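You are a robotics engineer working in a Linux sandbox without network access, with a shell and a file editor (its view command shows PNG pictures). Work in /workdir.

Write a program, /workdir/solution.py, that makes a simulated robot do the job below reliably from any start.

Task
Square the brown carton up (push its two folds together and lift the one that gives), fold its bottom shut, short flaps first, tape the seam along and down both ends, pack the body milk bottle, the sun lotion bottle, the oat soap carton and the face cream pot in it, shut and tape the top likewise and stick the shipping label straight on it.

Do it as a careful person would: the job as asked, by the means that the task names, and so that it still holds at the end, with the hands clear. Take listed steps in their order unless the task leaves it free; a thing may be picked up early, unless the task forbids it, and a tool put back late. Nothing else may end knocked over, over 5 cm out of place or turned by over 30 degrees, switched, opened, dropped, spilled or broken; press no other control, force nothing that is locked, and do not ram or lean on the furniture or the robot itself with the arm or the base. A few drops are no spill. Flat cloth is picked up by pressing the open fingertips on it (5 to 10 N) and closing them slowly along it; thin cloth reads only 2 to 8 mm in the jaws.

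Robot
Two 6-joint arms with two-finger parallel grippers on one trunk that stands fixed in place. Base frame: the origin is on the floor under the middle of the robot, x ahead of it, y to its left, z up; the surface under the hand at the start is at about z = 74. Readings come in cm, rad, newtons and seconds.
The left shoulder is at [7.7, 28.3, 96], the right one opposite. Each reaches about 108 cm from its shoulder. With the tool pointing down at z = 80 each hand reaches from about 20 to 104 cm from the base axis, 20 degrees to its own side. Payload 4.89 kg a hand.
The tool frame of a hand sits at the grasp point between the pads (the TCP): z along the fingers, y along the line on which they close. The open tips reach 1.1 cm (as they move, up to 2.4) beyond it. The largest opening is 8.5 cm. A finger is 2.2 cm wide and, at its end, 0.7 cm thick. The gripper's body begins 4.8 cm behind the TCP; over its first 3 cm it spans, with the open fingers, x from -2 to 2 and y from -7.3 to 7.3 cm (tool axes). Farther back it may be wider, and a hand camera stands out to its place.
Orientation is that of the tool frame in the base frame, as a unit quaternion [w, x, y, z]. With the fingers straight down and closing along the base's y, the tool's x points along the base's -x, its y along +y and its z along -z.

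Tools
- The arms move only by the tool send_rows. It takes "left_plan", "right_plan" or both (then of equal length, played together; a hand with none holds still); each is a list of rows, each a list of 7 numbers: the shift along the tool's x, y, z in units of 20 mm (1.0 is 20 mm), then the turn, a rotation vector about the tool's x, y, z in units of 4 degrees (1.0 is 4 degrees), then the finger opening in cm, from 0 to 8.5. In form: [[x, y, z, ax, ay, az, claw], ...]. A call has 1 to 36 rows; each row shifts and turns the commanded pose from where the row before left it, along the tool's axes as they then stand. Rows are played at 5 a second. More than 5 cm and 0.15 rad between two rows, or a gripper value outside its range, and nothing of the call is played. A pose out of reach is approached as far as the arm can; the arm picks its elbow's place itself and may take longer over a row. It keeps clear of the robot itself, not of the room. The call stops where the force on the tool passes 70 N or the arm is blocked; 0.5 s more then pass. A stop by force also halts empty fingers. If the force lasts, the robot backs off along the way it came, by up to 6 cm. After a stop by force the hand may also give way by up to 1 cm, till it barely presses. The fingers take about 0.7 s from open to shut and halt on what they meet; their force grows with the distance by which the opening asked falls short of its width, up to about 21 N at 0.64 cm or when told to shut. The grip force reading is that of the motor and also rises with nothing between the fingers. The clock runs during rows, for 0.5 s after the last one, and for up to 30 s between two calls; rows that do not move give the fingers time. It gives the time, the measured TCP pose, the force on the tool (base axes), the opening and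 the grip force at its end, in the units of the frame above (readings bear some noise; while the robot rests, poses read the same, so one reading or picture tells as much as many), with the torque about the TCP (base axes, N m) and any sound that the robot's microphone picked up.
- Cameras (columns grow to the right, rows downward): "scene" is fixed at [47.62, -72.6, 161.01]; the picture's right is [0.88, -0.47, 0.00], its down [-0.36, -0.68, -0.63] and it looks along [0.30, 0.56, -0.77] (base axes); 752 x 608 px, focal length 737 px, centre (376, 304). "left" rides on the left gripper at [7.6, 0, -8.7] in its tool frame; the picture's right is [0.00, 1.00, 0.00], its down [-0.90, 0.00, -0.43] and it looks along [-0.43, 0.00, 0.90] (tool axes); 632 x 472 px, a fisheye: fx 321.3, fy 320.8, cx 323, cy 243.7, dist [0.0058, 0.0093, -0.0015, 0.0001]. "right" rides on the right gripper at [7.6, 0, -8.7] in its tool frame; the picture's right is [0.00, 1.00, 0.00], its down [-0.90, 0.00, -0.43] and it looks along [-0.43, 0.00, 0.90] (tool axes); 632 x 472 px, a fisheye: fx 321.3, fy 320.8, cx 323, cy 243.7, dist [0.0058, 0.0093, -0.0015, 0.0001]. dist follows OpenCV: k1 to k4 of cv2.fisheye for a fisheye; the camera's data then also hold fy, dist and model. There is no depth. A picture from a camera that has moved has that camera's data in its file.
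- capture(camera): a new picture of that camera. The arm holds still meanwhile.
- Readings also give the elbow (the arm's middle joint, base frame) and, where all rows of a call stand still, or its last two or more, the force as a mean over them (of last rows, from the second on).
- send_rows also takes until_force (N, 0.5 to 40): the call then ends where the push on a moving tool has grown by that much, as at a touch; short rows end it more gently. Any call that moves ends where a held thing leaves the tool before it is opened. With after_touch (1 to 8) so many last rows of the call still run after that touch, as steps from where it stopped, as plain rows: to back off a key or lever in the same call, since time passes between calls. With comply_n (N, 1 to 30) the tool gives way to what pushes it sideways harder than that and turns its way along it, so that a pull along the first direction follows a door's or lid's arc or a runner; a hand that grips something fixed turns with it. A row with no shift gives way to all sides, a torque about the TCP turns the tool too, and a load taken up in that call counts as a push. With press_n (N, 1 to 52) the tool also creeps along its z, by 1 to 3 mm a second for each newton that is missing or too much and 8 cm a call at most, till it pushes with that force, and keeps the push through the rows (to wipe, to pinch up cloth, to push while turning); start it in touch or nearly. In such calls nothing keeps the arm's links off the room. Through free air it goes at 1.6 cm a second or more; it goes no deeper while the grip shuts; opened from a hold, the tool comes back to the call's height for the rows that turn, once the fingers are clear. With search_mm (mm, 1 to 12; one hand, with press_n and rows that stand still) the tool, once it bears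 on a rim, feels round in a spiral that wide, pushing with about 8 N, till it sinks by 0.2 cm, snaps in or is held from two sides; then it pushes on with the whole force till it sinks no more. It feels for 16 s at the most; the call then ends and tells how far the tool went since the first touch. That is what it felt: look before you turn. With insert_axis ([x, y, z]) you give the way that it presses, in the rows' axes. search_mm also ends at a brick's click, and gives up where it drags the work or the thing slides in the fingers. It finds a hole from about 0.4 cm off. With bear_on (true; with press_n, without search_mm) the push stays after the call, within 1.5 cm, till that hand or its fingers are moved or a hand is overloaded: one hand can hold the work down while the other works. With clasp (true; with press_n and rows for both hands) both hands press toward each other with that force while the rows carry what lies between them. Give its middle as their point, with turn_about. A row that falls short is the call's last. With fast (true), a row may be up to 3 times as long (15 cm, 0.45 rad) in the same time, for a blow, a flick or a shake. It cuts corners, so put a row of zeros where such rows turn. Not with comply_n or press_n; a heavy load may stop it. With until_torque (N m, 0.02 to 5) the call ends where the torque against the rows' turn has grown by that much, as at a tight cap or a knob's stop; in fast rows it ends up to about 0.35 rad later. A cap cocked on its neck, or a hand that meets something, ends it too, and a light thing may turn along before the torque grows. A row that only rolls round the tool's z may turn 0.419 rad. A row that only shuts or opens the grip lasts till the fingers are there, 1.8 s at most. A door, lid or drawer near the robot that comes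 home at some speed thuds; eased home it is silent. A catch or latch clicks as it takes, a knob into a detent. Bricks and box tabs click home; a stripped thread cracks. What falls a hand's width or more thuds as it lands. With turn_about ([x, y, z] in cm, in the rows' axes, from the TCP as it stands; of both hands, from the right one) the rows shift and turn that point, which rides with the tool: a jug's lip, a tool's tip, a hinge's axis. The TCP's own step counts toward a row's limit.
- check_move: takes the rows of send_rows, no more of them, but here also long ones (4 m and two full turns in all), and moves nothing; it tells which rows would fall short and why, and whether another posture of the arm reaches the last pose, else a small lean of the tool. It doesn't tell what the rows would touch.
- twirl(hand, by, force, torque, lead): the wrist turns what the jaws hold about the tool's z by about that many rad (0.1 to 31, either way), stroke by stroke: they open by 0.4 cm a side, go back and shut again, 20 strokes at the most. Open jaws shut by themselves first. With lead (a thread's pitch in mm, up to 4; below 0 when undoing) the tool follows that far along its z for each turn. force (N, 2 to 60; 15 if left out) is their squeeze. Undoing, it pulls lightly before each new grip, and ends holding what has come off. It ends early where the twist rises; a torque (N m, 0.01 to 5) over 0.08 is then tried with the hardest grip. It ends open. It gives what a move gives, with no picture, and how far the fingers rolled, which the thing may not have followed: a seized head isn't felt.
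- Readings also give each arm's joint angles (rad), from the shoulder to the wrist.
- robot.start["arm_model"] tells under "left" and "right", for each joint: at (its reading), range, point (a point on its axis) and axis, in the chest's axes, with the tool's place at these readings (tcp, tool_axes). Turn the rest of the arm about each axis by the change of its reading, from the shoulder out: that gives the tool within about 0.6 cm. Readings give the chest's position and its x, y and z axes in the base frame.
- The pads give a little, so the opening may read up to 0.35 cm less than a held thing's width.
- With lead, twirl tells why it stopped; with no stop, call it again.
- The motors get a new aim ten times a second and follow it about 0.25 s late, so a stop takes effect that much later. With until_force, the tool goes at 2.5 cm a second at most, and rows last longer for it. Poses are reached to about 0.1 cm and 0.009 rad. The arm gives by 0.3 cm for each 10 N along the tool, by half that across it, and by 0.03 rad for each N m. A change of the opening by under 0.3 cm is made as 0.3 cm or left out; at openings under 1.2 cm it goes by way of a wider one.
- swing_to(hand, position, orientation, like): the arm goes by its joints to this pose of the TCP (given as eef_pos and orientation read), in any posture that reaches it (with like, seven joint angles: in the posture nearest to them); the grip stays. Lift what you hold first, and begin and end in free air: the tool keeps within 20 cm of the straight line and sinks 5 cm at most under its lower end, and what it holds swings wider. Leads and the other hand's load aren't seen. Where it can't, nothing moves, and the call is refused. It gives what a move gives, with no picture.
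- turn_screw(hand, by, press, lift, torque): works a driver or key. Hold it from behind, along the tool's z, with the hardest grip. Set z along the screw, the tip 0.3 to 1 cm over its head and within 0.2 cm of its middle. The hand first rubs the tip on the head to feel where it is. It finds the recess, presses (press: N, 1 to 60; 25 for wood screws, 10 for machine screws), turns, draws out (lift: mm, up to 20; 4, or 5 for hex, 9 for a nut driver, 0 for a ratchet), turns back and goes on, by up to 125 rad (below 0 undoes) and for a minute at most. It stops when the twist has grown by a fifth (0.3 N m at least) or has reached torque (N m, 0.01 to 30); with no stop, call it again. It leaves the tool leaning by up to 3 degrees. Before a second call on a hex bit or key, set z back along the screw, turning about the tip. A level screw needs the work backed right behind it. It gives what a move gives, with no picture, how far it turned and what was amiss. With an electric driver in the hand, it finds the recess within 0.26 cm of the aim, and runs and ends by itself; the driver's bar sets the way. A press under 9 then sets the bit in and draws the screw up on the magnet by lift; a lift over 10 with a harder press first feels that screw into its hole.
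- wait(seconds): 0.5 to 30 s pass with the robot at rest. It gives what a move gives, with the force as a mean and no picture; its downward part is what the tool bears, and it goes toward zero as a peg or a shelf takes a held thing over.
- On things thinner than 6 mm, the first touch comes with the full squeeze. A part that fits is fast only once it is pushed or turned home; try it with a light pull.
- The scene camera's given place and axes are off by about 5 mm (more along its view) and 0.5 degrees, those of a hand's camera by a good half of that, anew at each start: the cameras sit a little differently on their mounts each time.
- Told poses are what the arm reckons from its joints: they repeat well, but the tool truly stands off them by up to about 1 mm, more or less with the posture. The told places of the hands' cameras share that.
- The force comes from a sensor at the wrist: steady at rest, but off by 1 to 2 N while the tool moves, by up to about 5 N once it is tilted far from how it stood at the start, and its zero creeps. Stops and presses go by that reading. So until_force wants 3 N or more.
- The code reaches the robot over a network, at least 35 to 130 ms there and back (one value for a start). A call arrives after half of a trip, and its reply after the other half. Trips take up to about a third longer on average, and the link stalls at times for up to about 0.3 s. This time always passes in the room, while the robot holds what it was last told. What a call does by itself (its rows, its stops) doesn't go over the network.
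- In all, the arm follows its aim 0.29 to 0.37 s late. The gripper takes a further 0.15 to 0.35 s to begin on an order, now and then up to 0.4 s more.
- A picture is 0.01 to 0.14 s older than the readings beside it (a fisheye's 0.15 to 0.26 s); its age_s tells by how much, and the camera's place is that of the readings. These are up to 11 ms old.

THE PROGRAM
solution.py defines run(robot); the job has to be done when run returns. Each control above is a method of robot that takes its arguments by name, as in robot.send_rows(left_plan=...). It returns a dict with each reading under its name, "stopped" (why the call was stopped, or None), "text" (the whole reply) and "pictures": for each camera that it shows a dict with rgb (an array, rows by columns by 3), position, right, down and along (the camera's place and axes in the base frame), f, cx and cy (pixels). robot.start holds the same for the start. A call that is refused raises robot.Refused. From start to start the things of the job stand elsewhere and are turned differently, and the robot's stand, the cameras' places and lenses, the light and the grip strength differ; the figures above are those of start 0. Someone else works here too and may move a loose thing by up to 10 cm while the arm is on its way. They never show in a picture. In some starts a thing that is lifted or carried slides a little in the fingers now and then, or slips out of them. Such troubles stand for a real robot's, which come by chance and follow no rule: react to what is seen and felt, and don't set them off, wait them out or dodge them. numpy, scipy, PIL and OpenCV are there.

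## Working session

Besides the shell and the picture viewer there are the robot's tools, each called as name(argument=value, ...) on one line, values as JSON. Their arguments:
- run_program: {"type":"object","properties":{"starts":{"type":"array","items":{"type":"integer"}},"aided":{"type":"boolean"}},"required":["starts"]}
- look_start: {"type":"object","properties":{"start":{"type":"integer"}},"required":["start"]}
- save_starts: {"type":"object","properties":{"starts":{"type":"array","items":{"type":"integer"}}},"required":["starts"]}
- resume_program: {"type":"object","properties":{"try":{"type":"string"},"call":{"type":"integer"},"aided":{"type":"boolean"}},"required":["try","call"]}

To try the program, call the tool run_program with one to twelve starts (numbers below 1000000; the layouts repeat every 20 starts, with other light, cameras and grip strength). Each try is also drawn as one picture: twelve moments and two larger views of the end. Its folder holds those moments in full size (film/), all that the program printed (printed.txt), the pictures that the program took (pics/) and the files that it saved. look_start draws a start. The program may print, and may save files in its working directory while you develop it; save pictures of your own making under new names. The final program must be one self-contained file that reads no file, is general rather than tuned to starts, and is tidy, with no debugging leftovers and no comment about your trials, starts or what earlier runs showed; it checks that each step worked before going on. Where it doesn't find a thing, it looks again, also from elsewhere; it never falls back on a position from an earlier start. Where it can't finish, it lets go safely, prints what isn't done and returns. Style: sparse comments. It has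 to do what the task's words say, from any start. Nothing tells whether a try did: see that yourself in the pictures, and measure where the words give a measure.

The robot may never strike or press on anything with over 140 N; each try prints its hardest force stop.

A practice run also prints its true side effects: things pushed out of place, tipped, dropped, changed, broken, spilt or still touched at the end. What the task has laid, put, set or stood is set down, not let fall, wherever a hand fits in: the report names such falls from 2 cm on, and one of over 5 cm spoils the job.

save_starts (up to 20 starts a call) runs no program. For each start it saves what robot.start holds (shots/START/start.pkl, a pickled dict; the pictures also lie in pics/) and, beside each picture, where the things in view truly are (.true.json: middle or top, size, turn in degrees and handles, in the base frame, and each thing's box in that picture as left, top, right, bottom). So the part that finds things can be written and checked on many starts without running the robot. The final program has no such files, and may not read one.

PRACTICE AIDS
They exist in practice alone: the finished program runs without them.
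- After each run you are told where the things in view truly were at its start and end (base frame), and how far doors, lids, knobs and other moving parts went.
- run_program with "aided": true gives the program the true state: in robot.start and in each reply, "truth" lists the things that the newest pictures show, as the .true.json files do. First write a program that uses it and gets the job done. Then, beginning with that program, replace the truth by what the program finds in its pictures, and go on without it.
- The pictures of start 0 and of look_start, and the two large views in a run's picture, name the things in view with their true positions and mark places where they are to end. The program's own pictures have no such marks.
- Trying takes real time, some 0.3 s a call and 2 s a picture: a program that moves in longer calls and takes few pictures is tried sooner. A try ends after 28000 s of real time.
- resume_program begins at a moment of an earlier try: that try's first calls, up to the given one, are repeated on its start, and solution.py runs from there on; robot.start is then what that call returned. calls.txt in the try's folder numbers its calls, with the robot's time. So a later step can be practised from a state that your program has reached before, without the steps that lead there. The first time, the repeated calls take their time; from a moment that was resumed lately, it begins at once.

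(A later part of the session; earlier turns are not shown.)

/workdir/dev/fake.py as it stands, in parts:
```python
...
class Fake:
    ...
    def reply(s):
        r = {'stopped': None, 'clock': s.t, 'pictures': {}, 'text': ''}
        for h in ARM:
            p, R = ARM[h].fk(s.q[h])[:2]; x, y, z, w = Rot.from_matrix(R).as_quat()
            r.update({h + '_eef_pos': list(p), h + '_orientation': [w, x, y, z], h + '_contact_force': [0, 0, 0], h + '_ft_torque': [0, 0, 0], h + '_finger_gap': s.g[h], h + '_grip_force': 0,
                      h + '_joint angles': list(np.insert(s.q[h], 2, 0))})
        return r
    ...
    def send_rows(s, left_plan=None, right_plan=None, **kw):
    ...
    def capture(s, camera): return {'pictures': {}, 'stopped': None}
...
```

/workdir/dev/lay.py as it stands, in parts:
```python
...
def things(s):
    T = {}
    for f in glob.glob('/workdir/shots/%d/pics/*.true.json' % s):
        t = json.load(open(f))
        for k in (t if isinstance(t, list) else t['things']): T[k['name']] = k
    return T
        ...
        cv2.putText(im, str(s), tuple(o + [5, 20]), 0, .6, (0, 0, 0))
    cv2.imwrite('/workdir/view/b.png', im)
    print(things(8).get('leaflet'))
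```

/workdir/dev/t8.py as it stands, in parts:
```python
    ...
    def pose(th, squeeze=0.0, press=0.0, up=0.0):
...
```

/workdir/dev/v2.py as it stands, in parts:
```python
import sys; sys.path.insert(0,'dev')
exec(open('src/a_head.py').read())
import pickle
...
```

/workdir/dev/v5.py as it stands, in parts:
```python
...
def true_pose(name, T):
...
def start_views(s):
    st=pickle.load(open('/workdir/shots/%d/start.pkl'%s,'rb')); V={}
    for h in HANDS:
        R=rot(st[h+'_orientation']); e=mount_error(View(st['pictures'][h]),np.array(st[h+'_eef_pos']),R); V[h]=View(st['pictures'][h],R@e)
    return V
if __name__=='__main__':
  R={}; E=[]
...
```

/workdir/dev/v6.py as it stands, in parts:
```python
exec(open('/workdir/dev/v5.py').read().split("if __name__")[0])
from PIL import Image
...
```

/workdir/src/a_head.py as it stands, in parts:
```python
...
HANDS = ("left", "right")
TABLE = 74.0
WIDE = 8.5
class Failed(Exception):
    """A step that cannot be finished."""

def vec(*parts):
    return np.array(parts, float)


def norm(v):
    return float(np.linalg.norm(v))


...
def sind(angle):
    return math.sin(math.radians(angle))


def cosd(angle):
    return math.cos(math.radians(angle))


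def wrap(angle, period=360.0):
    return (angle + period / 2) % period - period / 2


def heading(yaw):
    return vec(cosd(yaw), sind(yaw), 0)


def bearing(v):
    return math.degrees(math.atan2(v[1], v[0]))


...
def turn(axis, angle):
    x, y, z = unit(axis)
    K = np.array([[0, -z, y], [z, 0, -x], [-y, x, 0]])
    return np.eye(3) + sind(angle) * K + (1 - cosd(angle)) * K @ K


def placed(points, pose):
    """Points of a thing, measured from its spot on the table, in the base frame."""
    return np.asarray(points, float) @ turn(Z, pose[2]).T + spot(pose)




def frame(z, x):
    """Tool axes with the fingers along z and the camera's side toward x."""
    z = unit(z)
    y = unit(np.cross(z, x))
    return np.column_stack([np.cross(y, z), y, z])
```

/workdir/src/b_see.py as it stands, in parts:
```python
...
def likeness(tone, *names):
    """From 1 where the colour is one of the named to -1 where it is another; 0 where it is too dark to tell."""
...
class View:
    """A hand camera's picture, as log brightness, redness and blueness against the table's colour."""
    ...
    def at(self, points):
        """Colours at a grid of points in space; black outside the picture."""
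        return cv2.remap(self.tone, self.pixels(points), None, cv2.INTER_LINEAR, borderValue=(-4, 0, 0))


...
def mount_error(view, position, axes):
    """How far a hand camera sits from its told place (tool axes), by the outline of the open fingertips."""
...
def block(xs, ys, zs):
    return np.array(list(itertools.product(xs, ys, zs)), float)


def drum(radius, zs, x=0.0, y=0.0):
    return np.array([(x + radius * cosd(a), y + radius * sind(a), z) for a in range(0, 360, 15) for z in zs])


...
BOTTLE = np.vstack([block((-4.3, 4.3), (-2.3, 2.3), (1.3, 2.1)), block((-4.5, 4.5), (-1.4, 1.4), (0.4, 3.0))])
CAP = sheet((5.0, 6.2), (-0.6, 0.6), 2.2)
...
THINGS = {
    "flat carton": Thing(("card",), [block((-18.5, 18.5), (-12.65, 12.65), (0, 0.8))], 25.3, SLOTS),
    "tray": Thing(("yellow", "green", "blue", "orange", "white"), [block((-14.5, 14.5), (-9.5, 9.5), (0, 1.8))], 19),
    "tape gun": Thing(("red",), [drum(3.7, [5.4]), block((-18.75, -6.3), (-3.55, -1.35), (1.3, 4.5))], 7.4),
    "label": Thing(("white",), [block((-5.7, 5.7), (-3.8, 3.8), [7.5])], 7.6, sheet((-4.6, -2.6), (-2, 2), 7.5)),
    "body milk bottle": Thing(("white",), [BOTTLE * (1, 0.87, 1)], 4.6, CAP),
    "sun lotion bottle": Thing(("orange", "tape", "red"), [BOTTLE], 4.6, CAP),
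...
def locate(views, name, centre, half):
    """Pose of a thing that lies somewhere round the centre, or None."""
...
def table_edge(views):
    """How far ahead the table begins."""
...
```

```bash
cd /workdir; python3 - <<'E'
s=open('src/b_see.py').read()
s=s.replace('''[BOTTLE * (1, 0.87, 1)], 4.6, CAP)''','''[BOTTLE * (1, 0.87, 1), block((4, 6.5), (-1, 1), (1.2, 2.4))], 4.6, CAP)''')
open('src/b_see.py','w').write(s)
s=open('src/a_head.py').read()
s=s.replace('''def vec(*parts):''','''def expect(condition, complaint):
    if not condition:
        raise Failed(complaint)


def vec(*parts):''')
open('src/a_head.py','w').write(s)
E
cat >> src/b_see.py <<'E'


# The carton's own axes are x along its seam and z up. Its flaps' angles count from upright, inward.
HALF_LENGTH, HALF_WIDTH, WALL, FLAP, CARD = 11.35, 7.85, 10.1, 7.6, 0.35
GUN_ROLL = (-10.55, 5.9)


def tube(shear):
    """The squared carton as it lies on its side."""
    height = 2 * CARD + math.sqrt(max(15 ** 2 - shear ** 2, 0))
    foot = block((-HALF_LENGTH, HALF_LENGTH), (-FLAP - WALL / 2, FLAP + WALL / 2), [0])
    return [np.vstack([foot - X * shear / 2, foot + vec(shear / 2, 0, height)])]


def on_end():
    return [block((-WALL / 2 - 0.2, WALL / 2 + FLAP), (-HALF_WIDTH, HALF_WIDTH), (0, 2 * HALF_LENGTH))]


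def standing(rim, *angles):
    solids = [block((-HALF_LENGTH, HALF_LENGTH), (-HALF_WIDTH, HALF_WIDTH), (0, rim))]
    flaps = [(out, HALF_LENGTH, 7.1, rim - 0.3) for out in (X, -X)] + [(out, HALF_WIDTH, 11, rim) for out in (Y, -Y)]
    for (out, half, width, height), angle in zip(flaps, angles):
        hinge, along = out * (half - CARD / 2) + Z * height, (X + Y - abs(out)) * width
        tip = hinge + FLAP * (Z * cosd(angle) - out * sind(angle))
        solids.append(np.array([hinge + along, hinge - along, tip + along, tip - along]))
    return solids


def share_of(views, points, *colours):
    """How much of a grid of points has these colours, in the view that shows most of it."""
    return max(float((likeness(view.at(points), *colours) > 0.3).mean()) for view in views)
E
cat > src/c_arms.py <<'E'


# ---- Moving. A hand's pose is (position, tool axes, opening); None keeps a part as it is.

def down(yaw=0.0):
    """Fingers straight down; at yaw 0 the camera is on the robot's side."""
    return frame(-Z, -heading(yaw))


def leaning(out, lean):
    """The camera is on the side `out`, and the wrist leans that way."""
    return frame(-Z * cosd(lean) - out * sind(lean), out)


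def tips_at(point, axes, gap, x=0.0, y=0.0):
    """The pose that brings a place on the fingertips' end plane to the point."""
    reach = np.interp(gap, [0, 2, 4, 6, 7.5, 8.5], [2.45, 2.42, 2.22, 1.87, 1.47, 1.12])
    return point - axes @ vec(x, y, reach), axes, gap


def touching(point, normal, axes, gap):
    """The pose in which the fingertips just touch a surface at the point."""
    return tips_at(point + normal * (1.1 * abs(normal @ axes[:, 0]) + (gap / 2 + 0.7) * abs(normal @ axes[:, 1])),
                   axes, gap)


def shifted(pose, by):
    return pose[0] + by, pose[1], pose[2]


def opened(pose, gap):
    return pose[0], pose[1], gap


def rotvec(start, end):
    return Rotation.from_matrix(start.T @ end).as_rotvec()


def halfway(hand, start, end):
    """Tool axes midway, going round the way that the wrist's range allows."""
    middle = -45 if hand == "left" else 45
    spin = wrap(bearing(-end[:, 0]) - middle) - wrap(bearing(-start[:, 0]) - middle)
    return turn(Z, spin / 2) @ start @ Rotation.from_rotvec(rotvec(start, turn(Z, -spin) @ end) / 2).as_matrix()


class Arms:
    """Both arms with their cameras, moved by poses in the base frame."""

    def __init__(self, robot):
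        self.robot, self.state = robot, robot.start
        self.aim = {hand: (*self.measured(hand), WIDE) for hand in HANDS}
        self.holding, self.heard = set(), ""
        self.mount, self.white = {}, {}

    def read(self, hand, what):
        return np.array(self.state[f"{hand}_{what}"], float)

    def measured(self, hand):
        w, x, y, z = self.read(hand, "orientation")
        return self.read(hand, "eef_pos"), Rotation.from_quat([x, y, z, w]).as_matrix()

    def force(self, hand):
        return self.read(hand, "mean force" if f"{hand}_mean force" in self.state else "contact_force")

    def calibrate(self):
        for hand in HANDS:
            view = View(self.state["pictures"][hand])
            self.white[hand], self.mount[hand] = view.white, mount_error(view, *self.measured(hand))
        return [self.view(hand, self.state) for hand in HANDS]

    def view(self, hand, reply):
        return View(reply["pictures"][hand], self.measured(hand)[1] @ self.mount[hand], self.white[hand])

    def look(self, *hands):
        self.wait()
        for hand in hands:
            if norm(self.force(hand)) < 6:
                self.settle(hand)
        return [self.view(hand, self.robot.capture(camera=hand)) for hand in hands]

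    def wait(self, seconds=0.5):
        self.state = self.robot.wait(seconds=seconds)

    def settle(self, hand, pressing=False):
        """Takes the aim from the readings; a hand that presses stands short of its aim."""
        position, axes = self.measured(hand)
        force = self.force(hand)
        self.aim[hand] = (position - force / 25 * (pressing and norm(force) > 6), axes, self.aim[hand][2])

    def split(self, paths, step):
        """Per hand the poses, one to a row, that lead along its path."""
        poses = {hand: [self.aim[hand]] for hand in paths}
        for goals in zip(*paths.values()):
            legs = {}
            for hand, goal in zip(paths, goals):
                start = poses[hand][-1]
                position, axes, gap = (old if new is None else new for old, new in zip(start, goal))
                legs[hand] = (start, position - start[0], rotvec(start[1], axes), gap)
            count = max(1, *(math.ceil(max(norm(way) / step, norm(spin) / 0.12) - 1e-3)
                             for _, way, spin, _ in legs.values()))
            for hand, (start, way, spin, gap) in legs.items():
                poses[hand] += [(start[0] + way * t, start[1] @ Rotation.from_rotvec(spin * t).as_matrix(), gap)
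                                for t in np.arange(1, count + 1) / count]
        return {hand: poses[hand][1:] for hand in paths}

    def move(self, paths, step=3.0, **options):
        """Takes each hand along its poses, in step with the other. False if a touch ended the move early."""
        while any(paths.values()):
            poses = self.split(paths, step)
            total = len(next(iter(poses.values())))
            count = math.ceil(total / math.ceil(total / 36))
            plans = {f"{hand}_plan": [[*map(float, a[1].T @ (b[0] - a[0]) / 2),
                                       *map(float, np.degrees(rotvec(a[1], b[1])) / 4), float(b[2])]
                                      for a, b in zip([self.aim[hand], *poses[hand]], poses[hand][:count])]
                     for hand in poses}
            self.state = self.robot.send_rows(**plans, **options)
            self.heard += str(self.state.get("heard") or "")
            stop = self.state["stopped"] or ""
            row = re.search(r"row (\d+)", stop)
            count = min(count, int(row.group(1))) if row else count
            for hand in poses:
                self.aim[hand] = poses[hand][count - 1]
                if stop or any(key.startswith(f"{hand} hand out of reach") for key in self.state):
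                    self.settle(hand, pressing="left the tool" not in stop)
            if "as much as was asked" in stop:
                return False
            if "left the tool" in stop:
                for hand in list(self.holding):
                    self.check_hold(hand)
                count -= 1
            else:
                expect(not stop, stop)
            paths = {hand: poses[hand][count:] for hand in poses}
        return True

    def one(self, hand, *poses, **options):
        return self.move({hand: poses}, **options)

    def both(self, *pairs, **options):
        return self.move(dict(zip(HANDS, zip(*pairs))), **options)

    def travel(self, height, **goals):
        """Up to that height over the table at least, across, and down to the goals."""
        paths = {}
        for hand, goal in goals.items():
            start = self.aim[hand]
            first, last = (pose[0] + Z * max(0.0, TABLE + height - pose[0][2]) for pose in (start, goal))
            paths[hand] = [(first, None, None), ((first + last) / 2, halfway(hand, start[1], goal[1]), goal[2]),
                           (last, goal[1], None), goal]
        self.move(paths, step=4.0)

    def grip(self, hand, gap):
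        self.one(hand, (None, None, gap), (None, None, gap))

    def grasp(self, hand, width):
        self.grip(hand, 0.0)
        self.wait()
        expect(abs(self.read(hand, "finger_gap") - width) < 0.6, "the fingers closed on something else, or on nothing")
        self.holding.add(hand)

    def check_hold(self, hand):
        self.wait()
        if self.read(hand, "finger_gap") < 1.0:
            self.holding.discard(hand)
            raise Failed("the thing slipped out of the fingers")

    def release(self, hand, gap):
        self.holding.discard(hand)
        self.grip(hand, gap)
E
cat > src/d_plan.py <<'E'


# ---- Making room: the flat carton is slid to where both hands fit at its folds.

def room_round(tray, gun, far):
    """A function that tells how far points are from the tray, the gun and a line across the table."""
    blocked = np.zeros((280, 400), np.uint8)
    for points in (placed(THINGS["tray"].solids[0], tray), placed(THINGS["tape gun"].solids[1], gun),
                   placed(np.vstack([drum(5.4, [0]), drum(1.5, [0], -GUN_ROLL[0], -GUN_ROLL[1])]), gun)):
        cv2.fillConvexPoly(blocked, cv2.convexHull((2 * points[:, 1::-1] + (200, 0)).round().astype(np.int32)), 1)
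    blocked[round(2 * far):] = 1
    distance = (ndimage.distance_transform_edt(1 - blocked) - ndimage.distance_transform_edt(blocked)) / 2
    return lambda xs, ys: distance[np.clip(np.rint(2 * xs), 0, 279).astype(int),
                                   np.clip(np.rint(2 * ys) + 200, 0, 399).astype(int)]


def outline(xs, ys):
    corners = block(xs, ys, [0])[[0, 1, 3, 2]]
    return np.vstack([np.linspace(a, b, math.ceil(norm(b - a) / 2), endpoint=False)
                      for a, b in zip(corners, np.roll(corners, 1, axis=0))])


def slide_route(flat, room, edge):
    """The cheapest way to a pose in which the carton can be squared; empty if it lies well already."""
    yaw = wrap(flat[2] + 90) - 90
    spans = (np.arange(-32, 17), np.arange(-18, 19),
             5 * np.arange(round(min(0, -90 - yaw) / 5) - 4, round(max(0, -90 - yaw) / 5) + 5))
    poses = np.stack(np.meshgrid(*spans, indexing="ij"), -1) + vec(flat[0], flat[1], yaw)
    xs, ys, yaws = np.moveaxis(poses, -1, 0)
    start = tuple(int(np.argmin(abs(span))) for span in spans)

    def clearance(points):
        turned = [points @ turn(Z, angle).T for angle in yaws[0, 0]]
        return np.dstack([room(xs[..., :1] + p[:, 0], ys[..., :1] + p[:, 1]).min(axis=2) for p in turned])

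    body = clearance(outline((-18.5, 18.5), (-12.65, 12.65)))
    hands = clearance(np.vstack([outline((-22.2, -18.5), (-3.7, 3.7)), outline((18.5, 25), (-2.2, 2.2))]))
    nearest = max(53, edge + 10)

    def unfit(spare):
        lacks = (20 * (spare - hands), 10 * (spare - body), 10 * (nearest + spare - xs),
                 4 * (xs + spare - min(edge + 27, 76)), 3 * (abs(yaws + 90) + 5 * spare - 15))
        return sum(np.maximum(lack, 0) for lack in lacks)

    toll = 1 + 4 * np.maximum(2 - body, 0) ** 2 + 20 * np.maximum(nearest - 3 - xs, 0)
    nodes = np.arange(toll.size).reshape(toll.shape)
    links = []
    for way in list(itertools.product((-1, 0, 1), repeat=3))[:13]:
        a, b = (tuple(slice(max(0, s * w), n + min(0, s * w)) for w, n in zip(way, toll.shape)) for s in (1, -1))
        links.append([part.ravel() for part in ((toll[a] + toll[b]) * norm(vec(*way) * (1, 1, 1.5)) / 8,
                                                nodes[a], nodes[b])])
    costs, rows, columns = (np.concatenate(part) for part in zip(*links))
    cost, before = csgraph.dijkstra(sparse.csr_matrix((costs, (rows, columns)), shape=(toll.size,) * 2),
                                    directed=False, indices=nodes[start], return_predecessors=True)
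    route = [int(np.argmin(cost + unfit(1.2).ravel()))]
    if unfit(0.0)[start] <= unfit(0.0).flat[route[0]] + 3:
        return []
    while before[route[-1]] >= 0:
        route.append(before[route[-1]])
    return list(poses.reshape(-1, 3)[route[::-1]])
E
cat > dev/p1.py <<'E'
exec(open('/workdir/dev/v5.py').read().split("if __name__")[0])
exec(open('/workdir/src/d_plan.py').read())
L={}
S = 3.0; im = np.full((4 * 240, 5 * 400, 3), 255, np.uint8)
for s in range(20):
    V=start_views(s); T=things(s); edge=table_edge(list(V.values())); P={}
    for n in THINGS:
        t=true_pose(n,T)
        if t is None or n=='tray':
            t=locate([V['right']] if n=='tape gun' else [V['left']] if n=='tray' else list(V.values()),n,vec(68,-30 if n=='tape gun' else 35 if n=='tray' else 0),35)
        P[n]=t
    L[s]=dict(P,edge=edge)
    t0=time.time(); flat=P['flat carton']
    far=max(edge+42,placed(THINGS['flat carton'].solids[0],flat)[:,0].max()+1)
    room=room_round(P['tray'],P['tape gun'],far); route=slide_route(flat,room,edge)
    cl=[room(*placed(outline((-18.5,18.5),(-12.65,12.65)),p)[:,:2].T).min() for p in route or [flat]]
    end=route[-1] if route else flat
    pad=room(*placed(np.vstack([outline((-22.2, -18.5), (-3.7, 3.7)), outline((18.5, 25), (-2.2, 2.2))]),end)[:,:2].T).min()
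    print(s,edge,flat,'->',end,len(route),'min cl %.1f end %.1f pad %.1f'%(min(cl),cl[-1],pad),'%.1fs'%(time.time()-t0), len(slide_route(end,room,edge)))
    o = np.array([s % 5 * 400, s // 5 * 240]); px = lambda P: (o + np.stack([200 - np.array(P)[..., 1] * S, 240 - (np.array(P)[..., 0] - 30) * S], -1)).astype(np.int32)
    def poly(P, col): cv2.polylines(im, [cv2.convexHull(px(P))], True, col, 1, cv2.LINE_AA)
    poly([[edge,-65],[edge,65]],(0,0,0)); poly([[far,-65],[far,65]],(200,200,200))
    for p in route[::3]: poly(placed(THINGS['flat carton'].solids[0],p),(210,210,210))
    poly(placed(THINGS['flat carton'].solids[0],flat),(40,90,150)); poly(placed(THINGS['flat carton'].solids[0],end),(0,160,0))
    poly(placed(THINGS['tray'].solids[0],P['tray']),(0,170,200)); poly(placed(THINGS['tape gun'].solids[1],P['tape gun']),(0,0,220)); poly(placed(drum(5.4,[0]),P['tape gun']),(0,0,220)); cv2.putText(im, str(s), tuple(o + [5, 20]), 0, .6, (0, 0, 0))
cv2.imwrite('/workdir/view/b.png', im); pickle.dump(L,open('/workdir/dev/layouts.pkl','wb'))
E
python3 dev/p1.py
```

```text
0 51.5 [ 78.14  -0.86 -61.  ] -> [ 73.14   3.14 -81.  ] 6 min cl 0.7 end 7.0 pad 1.4 0.1s 0
1 41.75 [ 66.19  -1.64 -64.  ] -> [ 60.19  -1.64 -89.  ] 7 min cl 1.0 end 4.0 pad 1.4 0.1s 0
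2 36.75 [ 59.44   3.66 -75.  ] -> [ 54.44   8.66 -85.  ] 7 min cl 1.0 end 1.0 pad 2.0 0.1s 0
3 46.5 [ 70.62  17.51 -34.  ] -> [ 69.62  20.51 -84.  ] 12 min cl 1.0 end 3.5 pad 1.5 0.1s 0
4 41.25 [ 62.08  -0.48 -94.  ] -> [ 62.08   1.52 -94.  ] 3 min cl -0.5 end 2.0 pad 3.5 0.1s 0
5 41.5 [  61.74    6.24 -110.62] -> [ 58.74   6.24 -95.62] 4 min cl 2.0 end 2.1 pad 1.4 0.1s 0
6 46.75 [  62.31   -5.14 -116.  ] -> [ 58.31  -6.14 -86.  ] 10 min cl 0.7 end 1.5 pad 1.1 0.1s 0
7 41.5 [ 59.02  -4.83 -72.  ] -> [ 57.02  -3.83 -82.  ] 3 min cl 2.5 end 2.7 pad 1.4 0.1s 0
8 36.25 [ 54.8  -1.3 -90. ] -> [ 54.8   0.7 -95. ] 3 min cl 1.1 end 1.1 pad 1.4 0.0s 0
9 41.5 [ 57.36  -4.5  -88.  ] -> [ 57.36  -4.5  -88.  ] 0 min cl 1.5 end 1.5 pad 1.0 0.1s 0
10 56.25 [ 76.44   1.76 -75.  ] -> [ 76.44   1.76 -75.  ] 0 min cl 2.2 end 2.2 pad 1.5 0.1s 0
11 46.5 [ 71.57   0.71 -17.  ] -> [ 65.57   1.71 -82.  ] 17 min cl 1.0 end 2.1 pad 2.0 0.1s 0
12 51.5 [ 71.05  -4.65 -66.  ] -> [ 70.05  -2.65 -81.  ] 4 min cl 2.0 end 3.0 pad 1.5 0.1s 0
13 46.75 [  67.51    0.3  -111.  ] -> [ 71.51   1.3  -96.  ] 6 min cl 1.1 end 1.6 pad 1.4 0.1s 0
14 41.5 [  58.09   -2.29 -127.  ] -> [ 58.09   0.71 -97.  ] 7 min cl 2.0 end 3.0 pad 2.0 0.1s 0
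15 46.5 [ 69.22  13.22 -86.  ] -> [ 58.22  11.22 -96.  ] 12 min cl 1.0 end 2.5 pad 1.0 0.1s 0
16 41.5 [ 66.24   7.04 -12.  ] -> [ 66.24   3.04 -97.  ] 28 min cl -0.5 end -0.5 pad 0.7 0.2s 0
17 46.5 [73.41 17.87  9.  ] -> [ 64.41  13.87 -81.  ] 20 min cl 1.0 end 4.0 pad 1.4 0.2s 0
18 36.25 [ 54.8  -1.3 -90. ] -> [  55.8   -2.3 -100. ] 3 min cl 1.4 end 1.4 pad 1.5 0.1s 0
19 36.5 [ 54.8  -1.3 -90. ] -> [ 54.8   0.7 -95. ] 3 min cl 3.5 end 5.0 pad 1.4 0.1s 0
```

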